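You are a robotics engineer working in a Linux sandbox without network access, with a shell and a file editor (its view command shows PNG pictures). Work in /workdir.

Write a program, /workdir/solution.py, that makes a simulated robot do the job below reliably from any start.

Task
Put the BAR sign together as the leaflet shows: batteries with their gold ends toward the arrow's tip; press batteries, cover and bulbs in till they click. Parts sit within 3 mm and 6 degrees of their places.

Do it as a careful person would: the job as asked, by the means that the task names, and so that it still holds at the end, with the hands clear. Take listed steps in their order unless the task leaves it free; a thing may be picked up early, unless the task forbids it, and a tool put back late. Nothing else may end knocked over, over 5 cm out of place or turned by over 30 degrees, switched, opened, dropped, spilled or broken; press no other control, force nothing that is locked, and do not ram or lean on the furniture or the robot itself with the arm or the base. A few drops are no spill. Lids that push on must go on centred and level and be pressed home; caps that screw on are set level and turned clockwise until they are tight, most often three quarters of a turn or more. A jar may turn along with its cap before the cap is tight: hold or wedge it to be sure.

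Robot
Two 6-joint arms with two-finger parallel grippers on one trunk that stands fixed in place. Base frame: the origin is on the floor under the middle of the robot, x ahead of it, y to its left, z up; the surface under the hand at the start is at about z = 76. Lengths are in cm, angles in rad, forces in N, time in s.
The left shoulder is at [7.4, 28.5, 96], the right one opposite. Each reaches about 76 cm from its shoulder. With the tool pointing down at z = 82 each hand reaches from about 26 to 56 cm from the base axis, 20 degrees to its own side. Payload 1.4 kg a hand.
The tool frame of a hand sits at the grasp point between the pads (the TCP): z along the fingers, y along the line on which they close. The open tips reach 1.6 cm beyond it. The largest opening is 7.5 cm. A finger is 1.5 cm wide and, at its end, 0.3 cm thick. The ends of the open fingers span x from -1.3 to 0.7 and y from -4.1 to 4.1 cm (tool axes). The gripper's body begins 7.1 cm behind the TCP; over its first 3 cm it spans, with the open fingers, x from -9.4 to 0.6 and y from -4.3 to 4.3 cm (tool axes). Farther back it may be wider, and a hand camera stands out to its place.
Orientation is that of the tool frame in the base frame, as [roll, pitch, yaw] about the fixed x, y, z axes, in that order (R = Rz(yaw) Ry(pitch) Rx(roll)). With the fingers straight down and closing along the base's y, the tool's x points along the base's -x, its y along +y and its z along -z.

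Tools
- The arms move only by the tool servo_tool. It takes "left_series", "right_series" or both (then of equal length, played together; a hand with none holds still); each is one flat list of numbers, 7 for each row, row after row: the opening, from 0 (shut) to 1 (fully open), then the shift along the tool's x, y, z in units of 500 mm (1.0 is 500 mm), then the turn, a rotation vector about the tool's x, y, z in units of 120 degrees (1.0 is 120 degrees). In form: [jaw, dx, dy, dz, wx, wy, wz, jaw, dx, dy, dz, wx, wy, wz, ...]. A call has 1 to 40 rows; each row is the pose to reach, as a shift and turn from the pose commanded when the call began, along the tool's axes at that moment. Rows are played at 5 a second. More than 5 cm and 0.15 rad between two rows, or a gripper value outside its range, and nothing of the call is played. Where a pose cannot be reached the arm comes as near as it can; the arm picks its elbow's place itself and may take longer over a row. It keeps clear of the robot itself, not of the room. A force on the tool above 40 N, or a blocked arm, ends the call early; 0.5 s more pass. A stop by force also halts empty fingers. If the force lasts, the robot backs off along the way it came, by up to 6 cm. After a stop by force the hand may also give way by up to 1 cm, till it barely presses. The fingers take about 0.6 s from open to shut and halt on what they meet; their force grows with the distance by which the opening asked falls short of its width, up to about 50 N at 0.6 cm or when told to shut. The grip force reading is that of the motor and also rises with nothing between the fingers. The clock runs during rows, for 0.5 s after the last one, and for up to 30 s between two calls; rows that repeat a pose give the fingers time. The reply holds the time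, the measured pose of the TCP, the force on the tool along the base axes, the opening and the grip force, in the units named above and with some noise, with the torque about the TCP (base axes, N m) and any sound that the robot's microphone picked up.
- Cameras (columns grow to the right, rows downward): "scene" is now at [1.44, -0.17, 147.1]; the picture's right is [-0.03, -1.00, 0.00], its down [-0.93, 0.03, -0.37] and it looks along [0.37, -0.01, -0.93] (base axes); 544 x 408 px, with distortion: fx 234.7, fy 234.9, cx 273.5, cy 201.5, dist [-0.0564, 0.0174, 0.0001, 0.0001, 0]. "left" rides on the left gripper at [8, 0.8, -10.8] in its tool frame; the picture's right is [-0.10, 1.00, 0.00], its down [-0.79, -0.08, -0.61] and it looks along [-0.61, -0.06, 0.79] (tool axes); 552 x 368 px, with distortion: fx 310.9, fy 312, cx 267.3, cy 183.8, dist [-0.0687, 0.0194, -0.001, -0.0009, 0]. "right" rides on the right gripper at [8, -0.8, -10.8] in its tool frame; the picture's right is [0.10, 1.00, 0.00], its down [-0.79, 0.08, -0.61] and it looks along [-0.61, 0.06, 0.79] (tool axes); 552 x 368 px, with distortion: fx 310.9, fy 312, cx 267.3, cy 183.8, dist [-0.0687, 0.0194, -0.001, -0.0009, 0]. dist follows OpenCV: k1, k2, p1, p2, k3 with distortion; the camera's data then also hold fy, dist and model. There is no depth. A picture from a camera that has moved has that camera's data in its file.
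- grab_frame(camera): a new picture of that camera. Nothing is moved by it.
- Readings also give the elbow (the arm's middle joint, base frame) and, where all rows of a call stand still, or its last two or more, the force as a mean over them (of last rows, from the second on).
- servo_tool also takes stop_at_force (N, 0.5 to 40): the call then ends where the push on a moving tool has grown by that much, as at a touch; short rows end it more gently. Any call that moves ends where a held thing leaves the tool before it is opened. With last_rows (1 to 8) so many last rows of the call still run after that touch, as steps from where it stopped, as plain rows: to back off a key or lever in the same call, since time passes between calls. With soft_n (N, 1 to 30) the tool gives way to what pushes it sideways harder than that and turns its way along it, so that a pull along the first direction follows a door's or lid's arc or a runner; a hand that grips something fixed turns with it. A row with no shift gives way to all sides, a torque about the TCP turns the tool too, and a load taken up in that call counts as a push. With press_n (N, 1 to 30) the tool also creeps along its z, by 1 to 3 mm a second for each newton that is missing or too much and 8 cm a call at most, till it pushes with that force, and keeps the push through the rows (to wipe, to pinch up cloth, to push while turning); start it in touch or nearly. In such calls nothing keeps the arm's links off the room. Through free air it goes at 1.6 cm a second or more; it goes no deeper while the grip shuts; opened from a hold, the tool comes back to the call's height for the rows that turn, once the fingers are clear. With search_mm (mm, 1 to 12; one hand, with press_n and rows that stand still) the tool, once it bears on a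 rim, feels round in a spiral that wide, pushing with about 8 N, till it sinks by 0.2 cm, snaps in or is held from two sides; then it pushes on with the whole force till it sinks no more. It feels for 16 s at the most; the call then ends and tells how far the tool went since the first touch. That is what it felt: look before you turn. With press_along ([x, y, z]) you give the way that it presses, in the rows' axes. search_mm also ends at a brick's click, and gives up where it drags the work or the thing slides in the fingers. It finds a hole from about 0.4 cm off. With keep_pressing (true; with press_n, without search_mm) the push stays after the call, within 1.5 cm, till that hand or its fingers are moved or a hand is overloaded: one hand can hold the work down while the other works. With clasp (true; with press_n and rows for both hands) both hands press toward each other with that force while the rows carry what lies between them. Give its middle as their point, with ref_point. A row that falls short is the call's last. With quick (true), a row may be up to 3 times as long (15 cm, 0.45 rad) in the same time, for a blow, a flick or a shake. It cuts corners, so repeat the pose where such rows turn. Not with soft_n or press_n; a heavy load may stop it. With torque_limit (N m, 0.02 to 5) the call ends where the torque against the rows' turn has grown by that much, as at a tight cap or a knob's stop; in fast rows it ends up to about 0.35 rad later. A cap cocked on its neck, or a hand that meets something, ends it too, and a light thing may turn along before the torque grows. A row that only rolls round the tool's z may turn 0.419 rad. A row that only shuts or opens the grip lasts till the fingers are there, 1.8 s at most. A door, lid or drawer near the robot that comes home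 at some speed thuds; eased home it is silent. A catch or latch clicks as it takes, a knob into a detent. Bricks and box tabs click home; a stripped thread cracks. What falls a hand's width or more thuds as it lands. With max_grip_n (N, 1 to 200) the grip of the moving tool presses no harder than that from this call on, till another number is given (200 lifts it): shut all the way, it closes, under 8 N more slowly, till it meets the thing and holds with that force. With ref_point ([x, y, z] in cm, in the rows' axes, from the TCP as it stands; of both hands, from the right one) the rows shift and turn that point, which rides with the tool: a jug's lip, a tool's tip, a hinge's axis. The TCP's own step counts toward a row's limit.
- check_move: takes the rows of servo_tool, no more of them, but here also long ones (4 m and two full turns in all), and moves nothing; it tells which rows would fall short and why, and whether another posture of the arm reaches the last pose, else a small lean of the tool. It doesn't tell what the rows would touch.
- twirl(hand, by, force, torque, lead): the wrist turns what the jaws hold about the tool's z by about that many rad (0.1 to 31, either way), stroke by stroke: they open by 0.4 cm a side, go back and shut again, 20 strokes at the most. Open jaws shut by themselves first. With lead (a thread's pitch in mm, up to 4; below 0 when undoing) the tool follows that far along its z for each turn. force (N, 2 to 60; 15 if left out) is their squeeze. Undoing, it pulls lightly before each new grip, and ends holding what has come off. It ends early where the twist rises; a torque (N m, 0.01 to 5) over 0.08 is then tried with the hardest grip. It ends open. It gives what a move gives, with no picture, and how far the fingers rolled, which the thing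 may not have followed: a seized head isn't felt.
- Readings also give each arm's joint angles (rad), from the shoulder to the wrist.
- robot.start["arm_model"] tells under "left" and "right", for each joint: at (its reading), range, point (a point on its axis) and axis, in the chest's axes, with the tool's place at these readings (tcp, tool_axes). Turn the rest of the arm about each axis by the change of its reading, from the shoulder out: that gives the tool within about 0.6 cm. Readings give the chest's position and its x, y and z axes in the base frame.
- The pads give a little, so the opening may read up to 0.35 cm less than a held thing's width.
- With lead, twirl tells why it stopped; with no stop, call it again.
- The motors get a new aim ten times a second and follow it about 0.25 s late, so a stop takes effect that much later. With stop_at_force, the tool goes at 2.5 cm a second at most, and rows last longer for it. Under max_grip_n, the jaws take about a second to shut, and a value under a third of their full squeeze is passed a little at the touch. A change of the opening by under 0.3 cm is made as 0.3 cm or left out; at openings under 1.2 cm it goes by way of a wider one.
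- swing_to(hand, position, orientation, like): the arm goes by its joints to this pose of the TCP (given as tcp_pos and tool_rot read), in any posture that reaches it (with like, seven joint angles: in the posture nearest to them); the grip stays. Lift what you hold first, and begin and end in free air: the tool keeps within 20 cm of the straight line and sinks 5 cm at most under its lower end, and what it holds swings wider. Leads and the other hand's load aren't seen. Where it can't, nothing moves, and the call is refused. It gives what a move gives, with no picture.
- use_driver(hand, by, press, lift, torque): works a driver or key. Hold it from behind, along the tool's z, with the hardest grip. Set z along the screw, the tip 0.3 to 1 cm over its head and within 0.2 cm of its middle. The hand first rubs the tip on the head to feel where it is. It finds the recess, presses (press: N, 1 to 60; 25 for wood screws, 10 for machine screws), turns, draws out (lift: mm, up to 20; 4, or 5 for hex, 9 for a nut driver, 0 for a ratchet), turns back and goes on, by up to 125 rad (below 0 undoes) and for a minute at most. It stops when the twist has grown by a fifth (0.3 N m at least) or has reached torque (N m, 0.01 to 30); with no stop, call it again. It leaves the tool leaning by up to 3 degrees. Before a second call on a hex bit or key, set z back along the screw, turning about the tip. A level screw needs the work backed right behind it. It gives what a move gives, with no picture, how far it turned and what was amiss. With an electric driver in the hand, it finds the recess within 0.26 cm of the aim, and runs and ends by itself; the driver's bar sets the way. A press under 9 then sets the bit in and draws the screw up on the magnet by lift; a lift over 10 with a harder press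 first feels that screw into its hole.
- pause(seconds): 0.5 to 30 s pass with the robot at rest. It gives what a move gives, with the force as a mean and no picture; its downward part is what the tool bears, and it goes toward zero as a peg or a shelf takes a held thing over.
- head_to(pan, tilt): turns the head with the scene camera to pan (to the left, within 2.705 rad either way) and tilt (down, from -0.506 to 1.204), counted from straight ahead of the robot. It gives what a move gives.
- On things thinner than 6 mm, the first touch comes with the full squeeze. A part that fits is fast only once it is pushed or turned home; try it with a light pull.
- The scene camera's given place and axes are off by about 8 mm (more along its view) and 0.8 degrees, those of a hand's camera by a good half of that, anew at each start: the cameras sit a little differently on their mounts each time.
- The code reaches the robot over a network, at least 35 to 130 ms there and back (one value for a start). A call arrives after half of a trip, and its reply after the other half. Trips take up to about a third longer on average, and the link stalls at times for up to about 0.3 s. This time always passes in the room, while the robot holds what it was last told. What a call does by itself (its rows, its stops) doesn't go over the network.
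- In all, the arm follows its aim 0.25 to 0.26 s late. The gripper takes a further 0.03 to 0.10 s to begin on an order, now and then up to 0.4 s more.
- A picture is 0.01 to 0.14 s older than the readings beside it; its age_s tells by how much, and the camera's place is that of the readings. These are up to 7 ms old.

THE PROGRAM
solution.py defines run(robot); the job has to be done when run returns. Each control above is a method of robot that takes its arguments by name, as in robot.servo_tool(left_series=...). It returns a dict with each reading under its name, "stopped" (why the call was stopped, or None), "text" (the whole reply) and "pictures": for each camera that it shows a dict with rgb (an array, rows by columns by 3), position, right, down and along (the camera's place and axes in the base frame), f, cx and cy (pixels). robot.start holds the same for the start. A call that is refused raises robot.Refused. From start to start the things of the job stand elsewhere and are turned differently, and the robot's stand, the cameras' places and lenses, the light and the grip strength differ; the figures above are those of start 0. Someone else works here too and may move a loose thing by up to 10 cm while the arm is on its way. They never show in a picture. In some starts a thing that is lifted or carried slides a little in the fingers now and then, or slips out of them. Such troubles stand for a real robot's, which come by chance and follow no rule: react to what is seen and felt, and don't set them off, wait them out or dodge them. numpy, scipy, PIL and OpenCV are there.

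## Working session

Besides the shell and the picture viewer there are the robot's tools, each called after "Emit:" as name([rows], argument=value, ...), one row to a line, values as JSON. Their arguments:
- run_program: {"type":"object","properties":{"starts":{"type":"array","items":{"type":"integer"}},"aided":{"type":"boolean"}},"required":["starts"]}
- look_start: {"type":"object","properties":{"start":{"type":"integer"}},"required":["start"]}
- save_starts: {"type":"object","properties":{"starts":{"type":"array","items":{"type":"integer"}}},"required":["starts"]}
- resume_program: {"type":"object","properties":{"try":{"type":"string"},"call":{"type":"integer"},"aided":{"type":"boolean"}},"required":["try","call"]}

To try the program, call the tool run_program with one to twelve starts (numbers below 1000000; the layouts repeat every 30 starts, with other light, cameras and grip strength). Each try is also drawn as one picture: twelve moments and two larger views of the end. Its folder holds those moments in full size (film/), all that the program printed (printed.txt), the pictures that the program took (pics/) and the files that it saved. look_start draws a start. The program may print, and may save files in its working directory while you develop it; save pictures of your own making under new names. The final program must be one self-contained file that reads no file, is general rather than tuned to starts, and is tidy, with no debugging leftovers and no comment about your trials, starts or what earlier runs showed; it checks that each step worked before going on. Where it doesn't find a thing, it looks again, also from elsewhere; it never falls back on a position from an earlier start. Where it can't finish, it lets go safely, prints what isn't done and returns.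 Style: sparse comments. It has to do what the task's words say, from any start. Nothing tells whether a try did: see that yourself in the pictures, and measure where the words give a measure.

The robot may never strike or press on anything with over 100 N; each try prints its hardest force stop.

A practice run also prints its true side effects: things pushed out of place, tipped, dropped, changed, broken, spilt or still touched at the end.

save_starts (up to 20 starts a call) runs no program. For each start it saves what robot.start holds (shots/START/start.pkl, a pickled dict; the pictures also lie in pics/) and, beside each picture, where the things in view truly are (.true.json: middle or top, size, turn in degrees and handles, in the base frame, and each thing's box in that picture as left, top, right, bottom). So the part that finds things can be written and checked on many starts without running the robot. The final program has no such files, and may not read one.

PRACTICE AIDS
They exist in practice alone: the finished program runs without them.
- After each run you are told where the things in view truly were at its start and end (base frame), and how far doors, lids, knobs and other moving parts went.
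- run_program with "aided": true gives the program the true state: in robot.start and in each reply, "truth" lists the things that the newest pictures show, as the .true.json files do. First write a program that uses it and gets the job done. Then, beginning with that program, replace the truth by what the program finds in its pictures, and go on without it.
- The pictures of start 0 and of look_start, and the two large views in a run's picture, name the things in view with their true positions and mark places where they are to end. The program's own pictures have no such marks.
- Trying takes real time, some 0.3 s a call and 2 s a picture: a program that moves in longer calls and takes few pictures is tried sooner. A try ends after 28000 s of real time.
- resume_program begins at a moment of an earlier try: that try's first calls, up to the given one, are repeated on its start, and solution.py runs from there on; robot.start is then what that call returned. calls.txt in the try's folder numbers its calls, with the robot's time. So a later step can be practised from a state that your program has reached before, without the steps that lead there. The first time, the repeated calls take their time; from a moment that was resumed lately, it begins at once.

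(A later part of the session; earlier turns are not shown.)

```bash
cd /workdir && sed -n '106,146p' runs/027_start11/out.txt | sed -e 's/\[ */[/g' -e 's/  */ /g' -e 's/ \]/]/g' | cut -c1-230
```

```text
223 ADVANCE white bulb [0. 5.] t 432 real 496
226 spot white bulb 50/1.00 [49.31 -27.27 80.78] y-90 t1 T[48.9, -28.5, 79.9] y-90 t0
226 plan white bulb 12.9 right tilt 0 span 2.5 direct False
228 spot white bulb 50/1.00 [49.5 -26.97 81.01] y-80 t1 T[48.9, -28.5, 79.9] y-90 t0
229 landed [-0.11 -0.07 -0.02]
232 held 36/0.86 d[0.01 0.01 -0.05] [-1.5 -1.9 -0.] w2.38 at [-0.12 0.01 0.53]
232 set down 
235 held 34/0.81 d[-0.01 -0.01 0.01] [-0.4 -0.1 -0.] w2.35 at [-0.14 0. 0.54]
241 spot white bulb 52/0.96 [35.04 -11.51 79.12] y-165 t0 T[34.4, -12.6, 78.0] y106 t0
241 ADVANCE white bulb [0. 5.] t 473 real 539
241 plan white bulb 5.8 left tilt 40 span 2.5 direct True
244 spot white bulb nofit T[35.8, -22.5, 77.1] y145 t77
Trying again: the white bulb is not where it was.
245 REVIEW
247 board [60.86 0.82 77.2] y-90 t0 sign [61.2 21.56 77.2] y-89 t0
 white bulb [36.09 -20.5 77.25] y105 t76 T[35.8, -22.5, 77.1] y145 t77
247 ADVANCE white bulb [0. 5.] t 496 real 558
249 spot white bulb 46/0.77 [35.46 -20.82 78.38] y-11 t1 T[35.8, -22.5, 77.1] y145 t77
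251 spot white bulb 46/0.79 [35.4 -20.81 78.6] y-4 t0 T[35.8, -22.5, 77.1] y145 t77
251 plan white bulb 5.8 left tilt 40 span 2.5 direct True
254 spot white bulb 51/0.73 [35.58 -19.96 78.07] y18 t1 T[35.8, -22.5, 77.1] y145 t77
256 spot white bulb 53/0.74 [35.74 -20.04 77.92] y0 t1 T[35.8, -22.5, 77.1] y145 t77
257 landed [0.06 0.07 0.03]
260 held 30/0.64 d[-0.07 0.01 -0.02] [7.9 7.9 -7.6] w2.21 at [-0.28 0.01 0.62]
262 obs [-0.12 0.1 3.44] [7.4 -3.4 0.8] sign 221/0.85 held 32/0.67 d[-0.1 -0.01 0.18] [-5.8 -3.8 4.1] w2.21 T[66.8, 19.9, 85.3] y150 t80
264 obs [-0.15 -0. 1.75] [-1.8 12.4 -1.5] sign 293/0.82 held 32/0.67 d[0.05 0.01 -0.14] [3.1 11.9 0.3] w2.21 T[66.9, 19.7, 83.5] y-169 t80
267 obs [-0.78 0.09 -0.74] [0.7 2.3 -0.3] sign nofit held nofit d[0. 0. 0.] [0. 0. 0.] w2.21 T[66.5, 19.9, 81.3] y176 t88
 271 servo l 7 [64.95 20.24 80.23] F [-10.5 1.1 6.8] w 2.21 stopped in row 7 (left hand): the arm was blocked (hand on something outside) [reset] 
274 obs [-1. 0.26 -0.19] [0.9 -1.7 0.1] sign nofit held nofit d[0. 0. 0.] [0. 0. 0.] w2.21 T[66.2, 20.0, 81.9] y-6 t92
274 pressed True
279 ADVANCE white bulb [10.2 0.] t 554 real 656
282 spot white bulb 50/1.00 [49.33 -33.17 80.82] y-90 t1 T[48.9, -34.5, 79.9] y-90 t0
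282 plan white bulb 10.8 right tilt 0 span 2.5 direct False
284 spot white bulb 49/0.98 [49.55 -33.27 80.93] y-85 t1 T[48.9, -34.5, 79.9] y-90 t0
285 landed [0.11 0.01 -0.15]
288 held 35/0.81 d[0.03 0.01 -0.09] [0.3 -0.7 0.] w2.35 at [-0.16 0.01 0.36]
288 set down 
290 held 31/0.72 d[-0.03 -0.01 -0.07] [-0.5 0. -0.] w2.35 at [-0.19 -0. 0.29]
296 spot white bulb 56/0.97 [35.2 -11.25 78.91] y-148 t1 T[34.8, -12.7, 78.0] y134 t0
296 ADVANCE white bulb [10.2 0.] t 590 real 690
296 plan white bulb 3.7 left tilt 35 span 2.5 direct True
```

```bash
cd /workdir && cat src/e_arm.py
```

```text
# ---------------------------------------------------------------- arms

JOINTS = [0, 1, 3, 4, 5, 6]
# Learnt for each arm: six joint offsets, the sag of three joints, the base's shift, the first joint's play.
ERROR_SPREAD = np.array([0.04] * 6 + [0.012] * 3 + [1.5] * 3 + [0.002])
PLAY = np.array([0.0022, 0.0005, 0.0005, 0.0005, 0.001, 0.0005])
TRAIL = np.array([0.0024, 0.006, 0.004, 0.004, 0.0034, 0.0032])
STIFFNESS = np.array([6000, 7500, 6500, 1100, 1000, 1000])


class Arm:
    def __init__(self, robot, side):
        self.robot, self.side = robot, side
        start, model = robot.start, robot.start['arm_model'][side]
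        chest = pose(start['chest position'], rot(rotvec(np.array(start['chest axes']).T)))
        self.zero, self.limits = np.array(model['at'])[JOINTS], np.array(model['range'])[JOINTS]
        self.points = apply(chest, np.array(model['point'])[JOINTS])
        self.axes = unit(np.array(model['axis'])[JOINTS] @ chest[:3, :3].T)
        self.tool_at_zero = chest @ pose(model['tcp'], rot(rotvec(np.array(model['tool_axes']).T)))
        self.base = self.points[0]
        upper, fore = unit(np.diff(self.points[1:4], axis=0))
        self.limits[2, 0] = self.zero[2] - np.arccos(upper @ fore)
        self.outward = np.sign(self.base[1])
        self.forget()
        self.way = np.zeros(6)
        self.heard, self.load = '', np.zeros((0, 3))
        self.note(start)
        self.command, self.aim, self.astray = self.read, self.q, False
        self.opening, self.measured = self.width, False
        self.mount = inv(self.read) @ Picture(start['pictures'][side]).place

    def forget(self):
        self.errors, self.sightings = np.zeros(len(ERROR_SPREAD)), []

    def note(self, reply):
        turn = Rotation.from_euler('xyz', reply[self.side + '_tool_rot']).as_matrix()
        self.read = pose(reply[self.side + '_tcp_pos'], turn)
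        self.q = self.inverse(self.read[None], np.array(reply[self.side + '_joint angles'])[JOINTS], False)[0][0]
        self.width = reply[self.side + '_width']
        self.force = np.array(reply[self.side + '_contact_force'])

    def chain(self, q):
        """Tool poses, joint points and joint axes for rows of joint angles."""
        T, points, axes = np.tile(np.eye(4), (len(q), 1, 1)), [], []
        for point, axis, angle in zip(self.points, self.axes, (q - self.zero).T):
            points.append(T[:, :3, :3] @ point + T[:, :3, 3])
            axes.append(T[:, :3, :3] @ axis)
            link = np.tile(np.eye(4), (len(q), 1, 1))
            link[:, :3, :3] = Rotation.from_rotvec(np.outer(angle, axis)).as_matrix()
            link[:, :3, 3] = point - link[:, :3, :3] @ point
            T = T @ link
        return T @ self.tool_at_zero, np.stack(points, 1), np.stack(axes, 1)

    def true_chain(self, q, errors):
        T, points, axes = self.chain(q)
        true = q + errors[:6]
        levers = np.cross(axes[:, 1:4], T[:, None, :3, 3] - points[:, 1:4])[..., 2]
        true[:, 1:4] += errors[6:9] * levers / 40
        T, points, axes = self.chain(true)
        return pose(errors[9:12]) @ T, points + errors[9:12], axes

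    def inverse(self, goals, q=None, true=True):
        """Joint angles for tool poses, and how far each set stays inside the joints' ranges."""
        if q is None:
            q = np.tile([0, 0.7, 1.3, 0.8, np.pi / 2, 0], (len(goals), 1))
            for joint, now, wanted in ((0, lambda T: T[:, :3, 3] - self.base, goals[:, :3, 3] - self.base),
                                       (5, lambda T: T[:, :3, 1], goals[:, :3, 1])):
                T, _, axes = self.chain(q)
                turn = np.arctan2(wanted[:, 1], wanted[:, 0]) - np.arctan2(now(T)[:, 1], now(T)[:, 0])
                q[:, joint] += turn * np.sign(axes[:, joint, 2])
        q = np.broadcast_to(q, (len(goals), 6)).copy()
        busy, miss = np.arange(len(goals)), np.ones(len(goals))
        for _ in range(25):
            T, points, axes = self.true_chain(q[busy], self.errors) if true else self.chain(q[busy])
            turn = rotvec(goals[busy, :3, :3] @ T[:, :3, :3].transpose(0, 2, 1))
            e = np.c_[(goals[busy, :3, 3] - T[:, :3, 3]) / 30, turn]
            Jt = np.concatenate([np.cross(axes, T[:, None, :3, 3] - points) / 30, axes], 2)
            step = np.linalg.solve(Jt @ Jt.transpose(0, 2, 1) + 1e-5 * np.eye(6), Jt @ e[..., None])[..., 0]
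            q[busy] += step / np.maximum(1, np.abs(step).max(1) / 0.4)[:, None]
            miss[busy] = np.abs(e).max(1)
            busy = busy[miss[busy] > 5e-5]
            if not len(busy):
                break
        q[:, [0, 5]] = (q[:, [0, 5]] + np.pi) % (2 * np.pi) - np.pi
        margin = np.minimum(q - self.limits[:, 0], self.limits[:, 1] - q)
        margin[:, 2] *= np.abs(margin[:, 2])  # a nearly straight elbow leaves little reach to spare
        return q, np.where(miss < 1e-3, margin.min(1), -1)

    def first_reached(self, goals, margin=0.25):
        reached = self.inverse(np.array(goals))[1] > margin
        return goals[reached.argmax()] if reached.any() else None

    def predicted(self, q, way, errors):
        play = PLAY + np.eye(6)[0] * errors[12]
        return self.true_chain(np.atleast_2d(q - play * way), errors)[0]

    @property
    def tool(self):
        """Where the tool truly is, as far as is known."""
        return self.predicted(self.q, self.way, self.errors)[0]

    def learn(self, tool, info):
        """Refits the arm's errors with one more sighting of the tool's true pose."""
        floor = np.diag(np.square([0.0015] * 3 + [0.05] * 3))
        weight = np.linalg.cholesky(np.linalg.inv(np.linalg.inv(info + 1e-3 * np.eye(6)) + floor)).T
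        self.sightings.append((self.q, self.way, tool, weight))
        q, way, seen, weights = (np.array(column) for column in zip(*self.sightings))

        def miss(errors):
            D = inv(seen) @ self.predicted(q, way, errors)
            return (weights @ np.c_[rotvec(D[:, :3, :3]), D[:, :3, 3]][..., None])[..., 0]

        prior = np.diag(1 / ERROR_SPREAD ** 2)
        for _ in range(3):
            r = miss(self.errors)
            J = np.array([(miss(self.errors + e) - r).ravel() for e in np.eye(len(prior)) * 1e-5]).T / 1e-5
            weighted = J.T * np.repeat(1 / (1 + (r ** 2).sum(1) / 40), 6)
            self.errors = self.errors - np.linalg.solve(weighted @ J + prior, weighted @ r.ravel() + prior @ self.errors)

    def play(self, poses, opening=None):
        """Sends commanded poses to the robot and tells whether all of them were played."""
        self.opening = float(np.clip(self.opening if opening is None else opening, 0, FULL))
        for i in range(0, len(poses), 40):
            moves = [between(self.command, T) for T in poses[i:i + 40]]
            rows = [np.r_[self.opening / FULL, d[3:] / 50, d[:3] / (120 * DEG)] for d in moves]
            try:
                reply = self.robot.servo_tool(**{self.side + '_series': np.ravel(rows).tolist()})
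            except self.robot.Refused as refusal:
                self.astray = True
                raise Trouble(f'a move was refused ({refusal})')
            self.note(reply)
            self.heard += reply.get('heard') or ''
            self.command = poses[i:i + 40][-1]
            if reply['stopped'] or 'out of reach' in reply['text']:
                self.command, self.aim, self.astray = self.read, self.q, True
                return False
        return True

    def rows(self, aims, pace=1.0):
        rows = []
        for a, b in zip(aims, aims[1:]):
            T = self.chain(np.linspace(a, b, 9))[0]
            d = np.array([between(A, B) for A, B in zip(T, T[1:])])
            n = int(max(norm(d[:, 3:]).max() / 3.2, norm(d[:, :3]).max() / 0.11) * 8 / pace) + 1
            rows += list(self.chain(np.linspace(a, b, n + 1)[1:])[0])
        return rows

    def push(self, force, origin=None):
        """The joints are springs: aims them so far beyond origin, or where they stand, that the tool pushes with this force."""
        self.regain()
        T, points, axes = self.true_chain(self.q[None], self.errors)
        aim = (self.q if origin is None else origin) + np.cross(axes[0], T[0, :3, 3] - points[0]) @ force / STIFFNESS
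        rows = self.rows([self.aim, aim], 0.4)
        if self.play(rows + rows[-1:] * 2):
            self.aim = aim

    def follow(self, path, opening=None):
        """Moves through joint angles, leading each joint by as much as friction makes it trail."""
        play = PLAY + np.eye(6)[0] * self.errors[12]
        last, way, aims = self.q - play * self.way, self.way, [self.aim]
        for q in path:
            way = np.where(np.abs(q - last) > 4e-4, np.sign(q - last), way)
            aims.append(q + (play + TRAIL) * way)
            last = q
        rows = self.rows(aims)
        self.way = way
        if not self.play(rows + rows[-1:], opening):
            raise Trouble(f'the {self.side} arm was stopped')
        self.aim = aims[-1]

    def straight(self, *goals, step=2.5, opening=None):
        """Moves the tool along straight lines, and waits where the way turns back so as not to cut the corner."""
        self.regain()
        tools, before = [], np.zeros(3)
        for start, goal in zip((self.tool,) + goals, goals):
            d, shift = between(start, goal), goal[:3, 3] - start[:3, 3]
            n = int(max(norm(d[3:]) / step, norm(d[:3]) / 0.09)) + 1
            tools += [start] * 3 * int(shift @ before < 0) + [start @ motion(d * (i + 1) / n) for i in range(n)]
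            before = shift
        path, margin = self.inverse(np.array(tools), self.q)
        if margin.min() < 0:
            raise Trouble('a pose is out of reach')
        self.follow(path, opening)

    def rise(self, height):
        """Goes straight up, or at full stretch as nearly so as it can."""
        inward = unit((self.base - self.tool[:3, 3]) * (1, 1, 0))
        goals = [shifted(self.tool, height * Z + back * inward) for back in (0, 0.15, 0.3, 0.6, 1, 2)]
        self.straight(goals[(self.inverse(np.array(goals))[1] > 0.01).argmax()])

    def gaps(self, tools, boxes, width):
        """How clear of the boxes the hand and the points of its load stay at each pose."""
        balls = np.vstack([hand_points(width), np.c_[self.load, np.zeros(len(self.load))]])
        P = balls[:, :3] @ tools[:, :3, :3].transpose(0, 2, 1) + tools[:, None, :3, 3]
        return (clearance(P, boxes) - balls[:, 3]).min(1)

    def travel(self, goal, boxes, opening=FULL):
        """Goes to a pose in free air, arching over whatever is in the way."""
        self.regain()
        end, margin = self.inverse(goal[None])
        if margin[0] < 0:
            raise Trouble('a pose is out of reach')
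        tools = self.true_chain(np.linspace(self.q, end[0], 9), self.errors)[0]
        length = norm(np.diff(tools[:, :3, 3], axis=0)).sum() + 15 * norm(between(tools[0], goal)[:3])
        share = np.linspace(0, 1, int(length / 3) + 3)
        plain = self.q + np.outer(share, end[0] - self.q)
        tools = self.true_chain(plain, self.errors)[0]
        inward = unit((self.base - tools[:, :3, 3]) * (1, 1, 0))
        ramp = np.minimum(share, 1 - share) * length
        opening = self.opening if len(self.load) else opening
        best = None
        for up, back in ((0, 0), (2, 0), (3, 3), (5, 1), (6, 6), (9, 3), (10, 10), (14, 8), (16, 16)):
            arch = tools.copy()
            arch[:, :3, 3] += (up * Z + back * inward) * np.tanh(1.2 * ramp / (up + 1))[:, None]
            path, margin = self.inverse(arch, plain)
            gaps = self.gaps(arch, boxes, max(self.width, opening))
            needed = np.minimum(1.8, np.minimum(gaps[0] + 0.2 * share * length, gaps[-1] + 0.2 * (1 - share) * length))
            short = (needed - gaps).max()
            if margin[1:].min() >= 0 and (best is None or short < best[0]):
                best = short, path
                if short < 0.05:
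                    break
        if best is None or best[0] > 1.2:
            raise Trouble('no clear way')
        self.follow(best[1][1:], opening)

    def grip(self, opening):
        self.regain()
        self.play([self.command] * 4, opening)

    def regain(self):
        """After a stop the commanded pose is unknown; an absolute move in free air settles it again."""
        if self.astray:
            angles = Rotation.from_matrix(self.read[:3, :3]).as_euler('xyz')
            goal, q = self.read, self.q
            try:
                self.note(self.robot.swing_to(hand=self.side, position=goal[:3, 3].tolist(), orientation=angles.tolist(),
                                              like=np.insert(q, 2, 0).tolist()))
            except self.robot.Refused:
                return
            self.command, self.aim, self.astray = goal, q, False

    def picture(self, mask=True):
        pic = Picture(self.robot.grab_frame(camera=self.side)['pictures'][self.side])
        pic.place = self.tool @ self.mount
        for piece in hand_outlines(self.width) if mask else []:
            pic.cover(apply(inv(self.mount), piece))
        return pic

    def measure_mount(self):
        """Finds how the camera sits on the hand from the outlines of its open fingers."""
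        pic = self.picture(mask=False)
        fit = Fit(pic, self.tool, lambda eye: finger_edges(self.width), [0.004] * 3 + [0.4] * 3,
                  [24, 18, 12, 8, 5, 3, 2], pivot=pic.place)
        if fit.share > 0.7:
            self.mount, self.measured = inv(fit.pose) @ pic.place, True
            self.forget()
```

```bash
cd /workdir && sed -n '1,125p' runs/027_start9/out.txt | sed -e 's/\[ */[/g' -e 's/  */ /g' -e 's/ \]/]/g' | cut -c1-200 | grep -v "^[0-9]* board" | head -110
```

```text
 battery [40.58 21.61 76.67] y141 t5 T[40.1, 20.9, 76.7] y145 t0
 battery [42.75 11.52 76.7] y143 t2 T[42.2, 10.7, 76.7] y141 t0
 cover [72.8 -40.17 78.2] y48 t4 T[70.2, -40.6, 78.2] y36 t0
 tile B [62.62 -45.95 78.04] y-86 t3 T[61.0, -46.9, 78.2] y-85 t0
 tile A [72.41 -29.77 78.02] y-92 t3 T[71.0, -31.0, 78.2] y-90 t0
 tile R [65.26 -28.74 78.09] y-1 t1 T[63.9, -29.9, 78.2] y-4 t0
18 calibrated left 6
31 calibrated right 6
31 ADVANCE battery [-13.27 1.49] t 62 real 56
34 spot battery 64/0.94 [40.62 21.51 76.67] y146 t1 T[40.1, 20.9, 76.7] y145 t0
36 spot battery 54/0.79 [42.83 11.27 76.71] y142 t1 T[42.2, 10.7, 76.7] y141 t0
38 spot battery 63/0.93 [42.78 11.23 76.76] y143 t1 T[42.2, 10.7, 76.7] y141 t0
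38 plan battery 10.1 left tilt 0 span 1.4 direct True
40 spot battery 65/0.96 [40.36 21.46 76.8] y146 t0 T[40.1, 20.9, 76.7] y145 t0
41 landed [-0. 0.06 0.01]
44 held 22/0.79 d[0.01 0.01 -0.04] [-0. -0.7 0.2] w1.29 at [0.08 0.01 1.27]
46 obs [-0.11 0.12 3.49] [0.2 0.4 0.1] sign 128/0.97 held 26/0.93 d[-0. -0.02 0.02] [0. -0.1 -0.] w1.29 T[62.3, 23.4, 83.5] y-90 t16
48 obs [-0.14 -0. 1.71] [-0.1 0.3 0.2] sign 128/0.96 held 26/0.93 d[-0.01 -0. 0.01] [0. 0. -0.2] w1.29 T[62.3, 23.3, 81.8] y-90 t16
51 obs [0.03 0.09 0.31] [0.6 -0.1 -0.2] sign 125/0.94 held 19/0.95 d[-0. 0. -0.01] [-0. -0.2 0.3] w1.29 T[62.5, 23.4, 80.3] y-90 t16
 52 servo l 5 [62.48 24.09 81.14] F [-0.3 0.3 8.] w 1.29 snap
52 pressed True
57 ADVANCE battery [-13.27 -1.49] t 100 real 101
57 plan battery 6.6 left tilt 0 span 1.4 direct True
59 spot battery nofit T[39.2, 16.6, 76.7] y142 t110
Trying again: the battery is not where it was.
59 REVIEW
 battery [61.47 23.91 80.93] y-88 t15 T[62.5, 23.4, 79.9] y-90 t16
61 ADVANCE battery [-13.27 -1.49] t 111 real 109
63 spot battery 55/0.81 [61.92 24.62 80.78] y-91 t34 T[62.5, 23.4, 79.9] y-90 t16
65 spot battery 53/0.78 [61.8 24.55 81.16] y-93 t17 T[62.5, 23.4, 79.9] y-90 t16
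65 plan battery 10.3 left tilt 21 span 1.4 direct True
67 spot battery 50/0.74 [62.55 25.25 80.95] y-88 t8 T[62.5, 23.4, 79.9] y-90 t16
69 spot battery 56/0.82 [62.6 24.97 80.59] y-88 t6 T[62.5, 23.4, 79.9] y-90 t16
70 landed [-0.03 -0.02 -0.04]
Trying again: the battery was missed.
73 REVIEW
75 ADVANCE battery [-13.27 -1.49] t 140 real 131
77 spot battery 53/0.79 [61.98 24.68 80.8] y-92 t35 T[62.6, 23.4, 79.9] y-90 t11
79 spot battery 54/0.92 [62.68 24.51 80.34] y-84 t6 T[62.6, 23.4, 79.9] y-90 t11
79 plan battery 11.2 left tilt 16 span 1.4 direct True
81 spot battery 49/0.91 [62.83 24.38 79.94] y-89 t0 T[62.6, 23.4, 79.9] y-90 t11
Trying again: the battery needs another grip.
81 REVIEW
83 ADVANCE battery [-13.27 -1.49] t 160 real 147
85 spot battery 56/0.82 [61.93 24.75 80.86] y-90 t16 T[62.6, 23.4, 79.9] y-90 t11
87 spot battery 52/0.95 [62.83 24.32 80.11] y-86 t5 T[62.6, 23.4, 79.9] y-90 t11
87 plan battery 14.4 left tilt 21 span 1.4 direct True
89 spot battery 48/0.87 [62.82 24.31 79.85] y-88 t7 T[62.6, 23.4, 79.9] y-90 t11
Trying again: the battery needs another grip.
89 REVIEW
91 ADVANCE battery [-13.27 -1.49] t 181 real 162
93 spot battery 54/0.79 [61.95 24.62 80.75] y-91 t13 T[62.6, 23.4, 79.9] y-90 t11
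95 spot battery 32/0.97 [62.96 24.48 79.91] y-86 t4 T[62.6, 23.4, 79.9] y-90 t11
95 plan battery 11.0 left tilt 25 span 1.4 direct True
97 spot battery nofit T[62.6, 23.4, 79.9] y-90 t11
Trying again: the battery is not where it was.
97 REVIEW
99 ADVANCE battery [-13.27 -1.49] t 201 real 178
101 spot battery 49/0.72 [62.16 24.61 80.6] y-92 t2 T[62.6, 23.4, 79.9] y-90 t11
103 spot battery 55/0.81 [62.45 24.52 80.6] y-88 t3 T[62.6, 23.4, 79.9] y-90 t11
103 plan battery 8.9 left tilt 15 span 1.4 direct True
105 spot battery 52/0.76 [62.55 23.66 81.06] y-90 t11 T[62.6, 23.4, 79.9] y-90 t11
107 spot battery 45/0.79 [62.52 23.78 80.95] y-91 t4 T[62.6, 23.4, 79.9] y-90 t11
108 landed [0.02 0.02 0.08]
Trying again: the battery was missed.
111 REVIEW
113 ADVANCE battery [-13.27 -1.49] t 230 real 202
115 spot battery 56/0.82 [61.89 24.6 80.93] y-91 t14 T[62.6, 23.4, 79.9] y-90 t11
117 spot battery 55/0.81 [61.75 24.56 81.2] y-92 t16 T[62.6, 23.4, 79.9] y-90 t11
117 plan battery 9.8 left tilt 27 span 1.4 direct True
119 spot battery 50/0.74 [62.63 25.36 80.86] y-88 t6 T[62.6, 23.4, 79.9] y-90 t11
121 spot battery 54/0.79 [62.72 24.98 80.4] y-89 t4 T[62.6, 23.4, 79.9] y-90 t11
122 landed [-0.13 -0.13 -0.06]
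Trying again: the battery was missed.
125 REVIEW
127 ADVANCE battery [-13.27 -1.49] t 259 real 228
129 spot battery 35/0.81 [62.71 24.6 80.11] y-85 t5 T[62.6, 23.4, 79.9] y-90 t18
131 spot battery 47/0.85 [62.75 24.5 80.16] y-86 t6 T[62.6, 23.4, 79.9] y-90 t18
131 plan battery 14.6 left tilt 22 span 1.4 direct True
133 spot battery 48/0.96 [62.82 24.3 79.86] y-89 t4 T[62.6, 23.4, 79.9] y-90 t18
Trying again: the battery needs another grip.
133 REVIEW
135 ADVANCE battery [-13.27 -1.49] t 280 real 247
137 spot battery 55/0.81 [61.96 24.6 80.82] y-91 t24 T[62.6, 23.4, 79.9] y-90 t18
139 spot battery 34/0.97 [62.94 24.51 79.96] y-87 t4 T[62.6, 23.4, 79.9] y-90 t18
139 plan battery 11.3 left tilt 23 span 1.4 direct True
141 spot battery 51/0.75 [62.47 23.58 81.16] y-91 t7 T[62.6, 23.4, 79.9] y-90 t18
143 spot battery 57/0.84 [62.59 23.8 80.73] y-91 t3 T[62.6, 23.4, 79.9] y-90 t18
144 landed [-0.06 -0.08 0.01]
Trying again: the battery was missed.
147 REVIEW
149 ADVANCE battery [-13.27 -1.49] t 309 real 275
151 spot battery 49/0.72 [62.08 24.6 80.74] y-93 t36 T[62.6, 23.4, 79.9] y-90 t16
153 spot battery 50/0.74 [62.07 24.51 80.99] y-92 t33 T[62.6, 23.4, 79.9] y-90 t16
153 plan battery 10.6 left tilt 32 span 1.4 direct True
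155 spot battery nofit T[62.6, 23.4, 79.9] y-90 t16
Trying again: the battery is not where it was.
156 REVIEW
158 ADVANCE battery [-13.27 -1.49] t 330 real 294
160 spot battery 52/0.76 [62.12 24.62 80.76] y-93 t3 T[62.6, 23.4, 79.9] y-90 t16
162 spot battery 54/0.79 [62.18 24.55 80.83] y-93 t2 T[62.6, 23.4, 79.9] y-90 t16
162 plan battery 11.2 left tilt 32 span 1.4 direct True
164 spot battery 52/0.76 [62.73 25.21 80.68] y-88 t6 T[62.6, 23.4, 79.9] y-90 t16
166 spot battery 52/0.78 [62.76 24.9 80.33] y-89 t4 T[62.6, 23.4, 79.9] y-90 t16
167 landed [-0.09 0. -0.1]
170 held 20/0.69 d[-0.03 0.03 0.17] [-0.1 0. -0.9] w1.2 at [0.22 0.03 1.56]
 171 servo l 4 [58.79 24.25 84.93] F [-0.9 -0.6 -0.4] w 1.2 pop
172 obs [1.52 0.03 3.37] [2.6 0.2 -2.6] sign 213/0.90 held 27/0.93 d[-0.02 -0. 0.05] [0. 2.4 0.2] w1.2 T[59.4, 23.0, 83.0] y-90 t6
174 obs [-0.39 -0.01 1.46] [0.1 1.2 0.2] sign 235/0.90 held 28/0.97 d[-0.01 0.01 0.01] [-0. 0.1 -0.1] w1.2 T[57.5, 23.0, 81.1] y-87 t5
176 obs [-0.09 -0.05 1.98] [-0.2 0.1 0.3] sign 237/0.91 held 28/0.97 d[0. 0. -0.] [-0. -0. -0.1] w1.2 T[57.8, 22.9, 81.6] y-87 t7
```

```bash
cd /workdir && cat src/f_room.py
```

```text
# ---------------------------------------------------------------- what is where

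# Views for learning an arm's errors: the thing, a place in its frame, and the hand's azimuth, least tilt and roll.
VIEWS = {
    'left': [('sign', (0, -6, 14), -10, 20, 0), ('sign', (-9, -4, 9), 0, 25, 0), ('sign', (9, -5, 10), -20, 25, 0),
             ('sign', (-13, -4, 8), 0, 20, 80), ('sign', (-4, -13, 10), 0, 10, -30), ('sign', (14, -13, 10), 10, 15, 0)],
    'right': [('sign', (15, -7, 14), 35, 22, 0), ('sign', (10, -11, 11), 50, 20, 0), ('sign', (17, -5, 8), 35, 28, 0),
              ('sign', (18, -14, 10), 40, 10, 30), ('board', (20, -10, 17), 0, 10, 0), ('board', (27, -4, 15), -5, 12, 0)],
}
TABLE_TOP, TRUNK = block((15, -120, TABLE - 10), (130, 120, TABLE)), block((-15, -11, 60), (16.5, 11, 125))
TILTS = [rot(rot(Z * way * np.pi / 4) @ X * angle * DEG) for way in range(8) for angle in (8, 16, 24, 32)]


class Room:
    """Both arms, and what is known of the things on the table."""

    def __init__(self, robot):
        self.robot = robot
        self.arms = [Arm(robot, 'left'), Arm(robot, 'right')]
        self.parts = [Battery(), Battery(), Cover(), Tile('B', 'cream'), Tile('A', 'yellow'), Tile('R', 'teal')]
        self.parts += [Bulb(colour) for colour, places in SOCKETS.items() for _ in places]
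        self.board, self.sign, self.eye = Board(), Sign(self.parts), None

    @property
    def loose(self):
        return [part for part in self.parts if not part.fitted]

    def solids(self, *skipped):
        things = [thing for thing in [self.board, self.sign] + self.parts if thing.pose is not None and thing not in skipped]
        astray = self.sign in things and not self.sign.sure
        return [box for thing in things for box in carried(thing.pose, thing.solid)] + (carried(self.board.pose, [self.board.sign_room]) if astray else [])

    def boxes(self, *skipped):
        """All that a hand has to keep clear of."""
        backdrop = [] if self.board.pose is None else carried(self.board.pose, self.board.backdrop)
        return [TABLE_TOP, TRUNK] + backdrop + self.solids(*skipped)

    def screens(self, *skipped):
        """All that can hide an edge from a camera."""
        things = [thing for thing in [self.board, self.sign] + self.loose if thing.pose is not None and thing not in skipped]
        return [box for thing in things for box in carried(thing.pose, thing.screen)]

    def ground(self, *skipped):
        """A function that gives the height of the topmost surface under points."""
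        def cell(P):
            return np.clip(np.round((P[..., :2] + (0, 100)) * 5), 0, 999).astype(np.int32)

        heights = np.full((1000, 1000), TABLE, np.float32)
        for C in sorted((apply(B, corners(half)) for B, half in self.solids(*skipped)), key=lambda C: C[:, 2].max()):
            cv2.fillConvexPoly(heights, cv2.convexHull(cell(C)), C[:, 2].max())
        return lambda P: heights[tuple(np.moveaxis(cell(P), -1, 0)[::-1])]

    def park(self, arm):
        home = pose((20, 48 * arm.outward, TABLE + 23), DOWN)
        if norm(arm.tool[:3, 3] - home[:3, 3]) > 4:
            arm.travel(home, self.boxes())

    def use(self, arm):
        for other in self.arms:
            if other is not arm:
                self.park(other)

    def scene(self):
        """A picture from the head, with the arms out of the way."""
        self.use(None)
        pic = Picture(self.robot.grab_frame(camera='scene')['pictures']['scene'])
        if self.eye is not None:
            pic.place = self.eye
        return pic

    def find_board(self):
        """The board, level and at its known height, fixes the head camera's place."""
        top = TABLE + BOARD_HEIGHT
        places = grid(np.arange(40, 80, 1.5), np.arange(-35, 35, 1.5), np.arange(-110, -69, 4) * DEG)
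        poses = np.array([level((x, y, top), yaw) for x, y, yaw in places])
        for pan, tilt in ((0, 0.95), (0, 1.1), (0.3, 0.9), (-0.3, 0.9)):
            self.robot.head_to(pan=pan, tilt=tilt)
            pic = self.scene()
            fit = best_fit((Fit(pic, guess, self.board.edges, [0.014] * 3 + [1.2] * 3, [5, 4, 3, 2], pivot=pic.place)
                            for _, guess in search(pic, self.board, poses, (0, 0, 0.03, 1, 1, 0), 2)), 0.45, 60)
            if fit:
                self.board.pose = flat(fit.pose, top)
                self.eye = pic.place = self.board.pose @ inv(fit.pose) @ pic.place
                return pic
        raise Trouble('the board is not in sight')

    def find_sign(self, pic):
        sign = self.sign
        places = grid(np.arange(-36, 20, 1.5), np.arange(-15, 13, 1.5), np.arange(-40, 41, 5) * DEG)
        poses = np.array([self.board.pose @ level((x, y, 0), yaw) for x, y, yaw in places])
        fit = best_fit((Fit(pic, guess, sign.edges, (0.002, 0.002, 0.05, 1, 1, 0.05), [3, 2, 2, 1.5], own=sign.screen)
                        for _, guess in search(pic, sign, poses, (0, 0, 0.05, 1, 1, 0), 2)), 0.45, 90)
        if not fit:
            raise Trouble('the sign is not in sight')
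        self.move_sign(fit.pose)

    def move_sign(self, seen):
        self.sign.pose, self.sign.sure = flat(seen, TABLE + BOARD_HEIGHT), True
        for part in self.parts:
            if part.fitted:
                part.pose = self.sign.pose @ part.seat

    def fit_target(self, target, arm, pic, rough=False):
        """Fits the sign or the board in a hand's picture. With rough, the arm may be far from where it is thought to be."""
        starts = [None]
        if rough:
            turns = np.arange(-14, 15, 1.75) * DEG
            steps = grid(turns, turns, (-0.07, 0, 0.07), [0], [0], (-2, 0, 2))
            poses = pic.place @ np.array([motion(d) for d in steps]) @ inv(pic.place) @ target.pose
            starts = [T for _, T in search(pic, target, poses, [0.03] * 3 + [0.6] * 3, 5, 1.2)]
        spread = [0.05] * 3 + [2] * 3 if rough else [0.02] * 3 + [0.7] * 3
        fits = (Fit(pic, target.pose, target.edges, spread, reaches, self.screens(target), arm.tool, start, target.screen)
                for start in starts for reaches in ([7, 5, 3, 2], [13, 9, 5, 3, 2], [24, 18, 14, 10, 7, 4, 2, 2]))
        return best_fit(fits, 0.72 if rough else 0.66, 50 if rough else 28, 0.85)

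    def calibrate(self, arm):
        """Learns an arm's errors from several views of the sign and the board."""
        self.use(arm)
        for name, place, azimuth, tilt, roll in VIEWS[arm.side]:
            target = getattr(self, name)
            turns = [hand_turn(azimuth * DEG, (tilt + more) * DEG, roll * DEG) for more in range(0, 31, 5)]
            goal = arm.first_reached([pose(apply(target.pose, place), turn) for turn in turns])
            if goal is not None:
                arm.travel(goal, self.boxes())
                if not arm.measured:
                    arm.measure_mount()
                pic = arm.picture()
                fit = (arm.sightings and self.fit_target(target, arm, pic)) or self.fit_target(target, arm, pic, rough=True)
                if fit:
                    arm.learn(target.pose @ inv(fit.pose) @ arm.tool, fit.info)
        return len(arm.sightings) >= 3

    def settled(self, part, places):
        """The poses in which a part can lie at these places: level, and tipped over a step where there is one."""
        ground, hull = self.ground(*self.loose), part.hull
        poses = np.array([pose(p) for p in places]).reshape(-1, 1, 4, 4) @ np.array(part.rests)
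        poses = poses.reshape(-1, 4, 4)
        poses = poses[part.tips | (poses[:, 2, 2] < 0.9) | (poses[:, 2, 3] < TABLE + BOARD_HEIGHT + part.half[2] + 0.1)]
        found = [poses, self.board.pose @ part.homes]
        for some in np.array_split(poses, len(poses) // 500 + 1) if part.tips else []:
            tipped = some[np.ptp(ground(some[:, None, :3, 3] + hull @ some[:, :3, :3].transpose(0, 2, 1)), axis=1) > 0.5]
            turns = np.array(TILTS) @ tipped[:, None, :3, :3]
            P = hull @ turns.swapaxes(2, 3)
            heights = (ground(P + tipped[:, None, None, :3, 3]) - P[..., 2]).max(2)
            rows, lowest = np.arange(len(tipped)), heights.argmin(1)
            tipped[:, :3, :3], tipped[:, 2, 3] = turns[rows, lowest], heights[rows, lowest]
            found.append(tipped)
        return np.concatenate(found)

    def hunt(self, part, pic, near=None, within=3.0):
        """Poses at which the picture seems to show such a part, with their likeness, best first."""
        if near is None:
            P = apply(self.board.pose, grid(np.arange(-54, 54, 0.8), np.arange(-34, 23, 0.8), [0]))
            if part.colour == 'black':
                P = P[norm(apply(inv(self.sign.pose), P) - HOLDER * X) > 3]
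        else:
            P = near[:3, 3] + grid(*[np.arange(-within, within + 0.1, 0.5)] * 2, [0])
        P[:, 2] = self.ground(*self.loose)(P)
        column = P[:, None] + np.linspace(0.6, 2 * part.half[2], 5)[:, None] * Z
        shown = sample(pic.colour(part.colour) * pic.free, pic.pixels(column)).max(1) > 0.3
        poses = self.settled(part, P[shown & (apply(inv(pic.place), P)[:, 2] > 4)])
        if near is not None:
            poses = np.concatenate([poses[norm(poses[:, :2, 3] - near[:2, 3]) < 1.5 * within], [near]])
        others = self.solids(part, self.board, self.sign)
        spread = np.multiply(part.spread, (0.6, 0.6, 0.8, 0.9, 0.9, 0.4) if part.tips else (0, 0, 5, 1, 1, near is not None))
        found = search(pic, part, poses[clearance(poses[:, :3, 3], others) > 0.3], spread, 8)
        return [item for item in found if clearance(item[1][:3, 3], others) > 0.3]

    def fit_part(self, part, pic, near, within=3.0):
        """Fits a loose part that lies about at the given pose. A part that was seen well keeps its turn if the picture allows."""
        screens, ground, reaches = self.screens(part), self.ground(*self.loose), [7, 5, 3, 2, 2]
        if part.sure and part.skewed:
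            guess = climb(pic, part, near, (0, 0, 0, 0.4, 0.4, 0.3))[1]
            fit = Fit(pic, guess, part.edges, np.multiply(part.spread, (0.15, 0.15, 0.15, 1, 1, 1)), reaches, screens)
            if fit.count >= 30 and fit.share > 0.88:
                return fit
        guesses = [near] + [guess for _, guess in self.hunt(part, pic, near, within)]
        resting = []
        for fit in (Fit(pic, guess, part.edges, part.spread, reaches, screens) for guess in guesses):
            hull, match = apply(fit.pose, part.hull), likeness(pic, part, fit.pose[None])[0]
            if match > 0.5 and (hull[:, 2] - ground(hull)).min() < 0.8 and fit.pose[2, 3] > ground(fit.pose[:3, 3]) - 1.5:
                fit.score += 150 * match - 30 * slant(fit.pose) * (not part.tips)
                resting.append(fit)
        return best_fit(resting, 0.62, 14)
```

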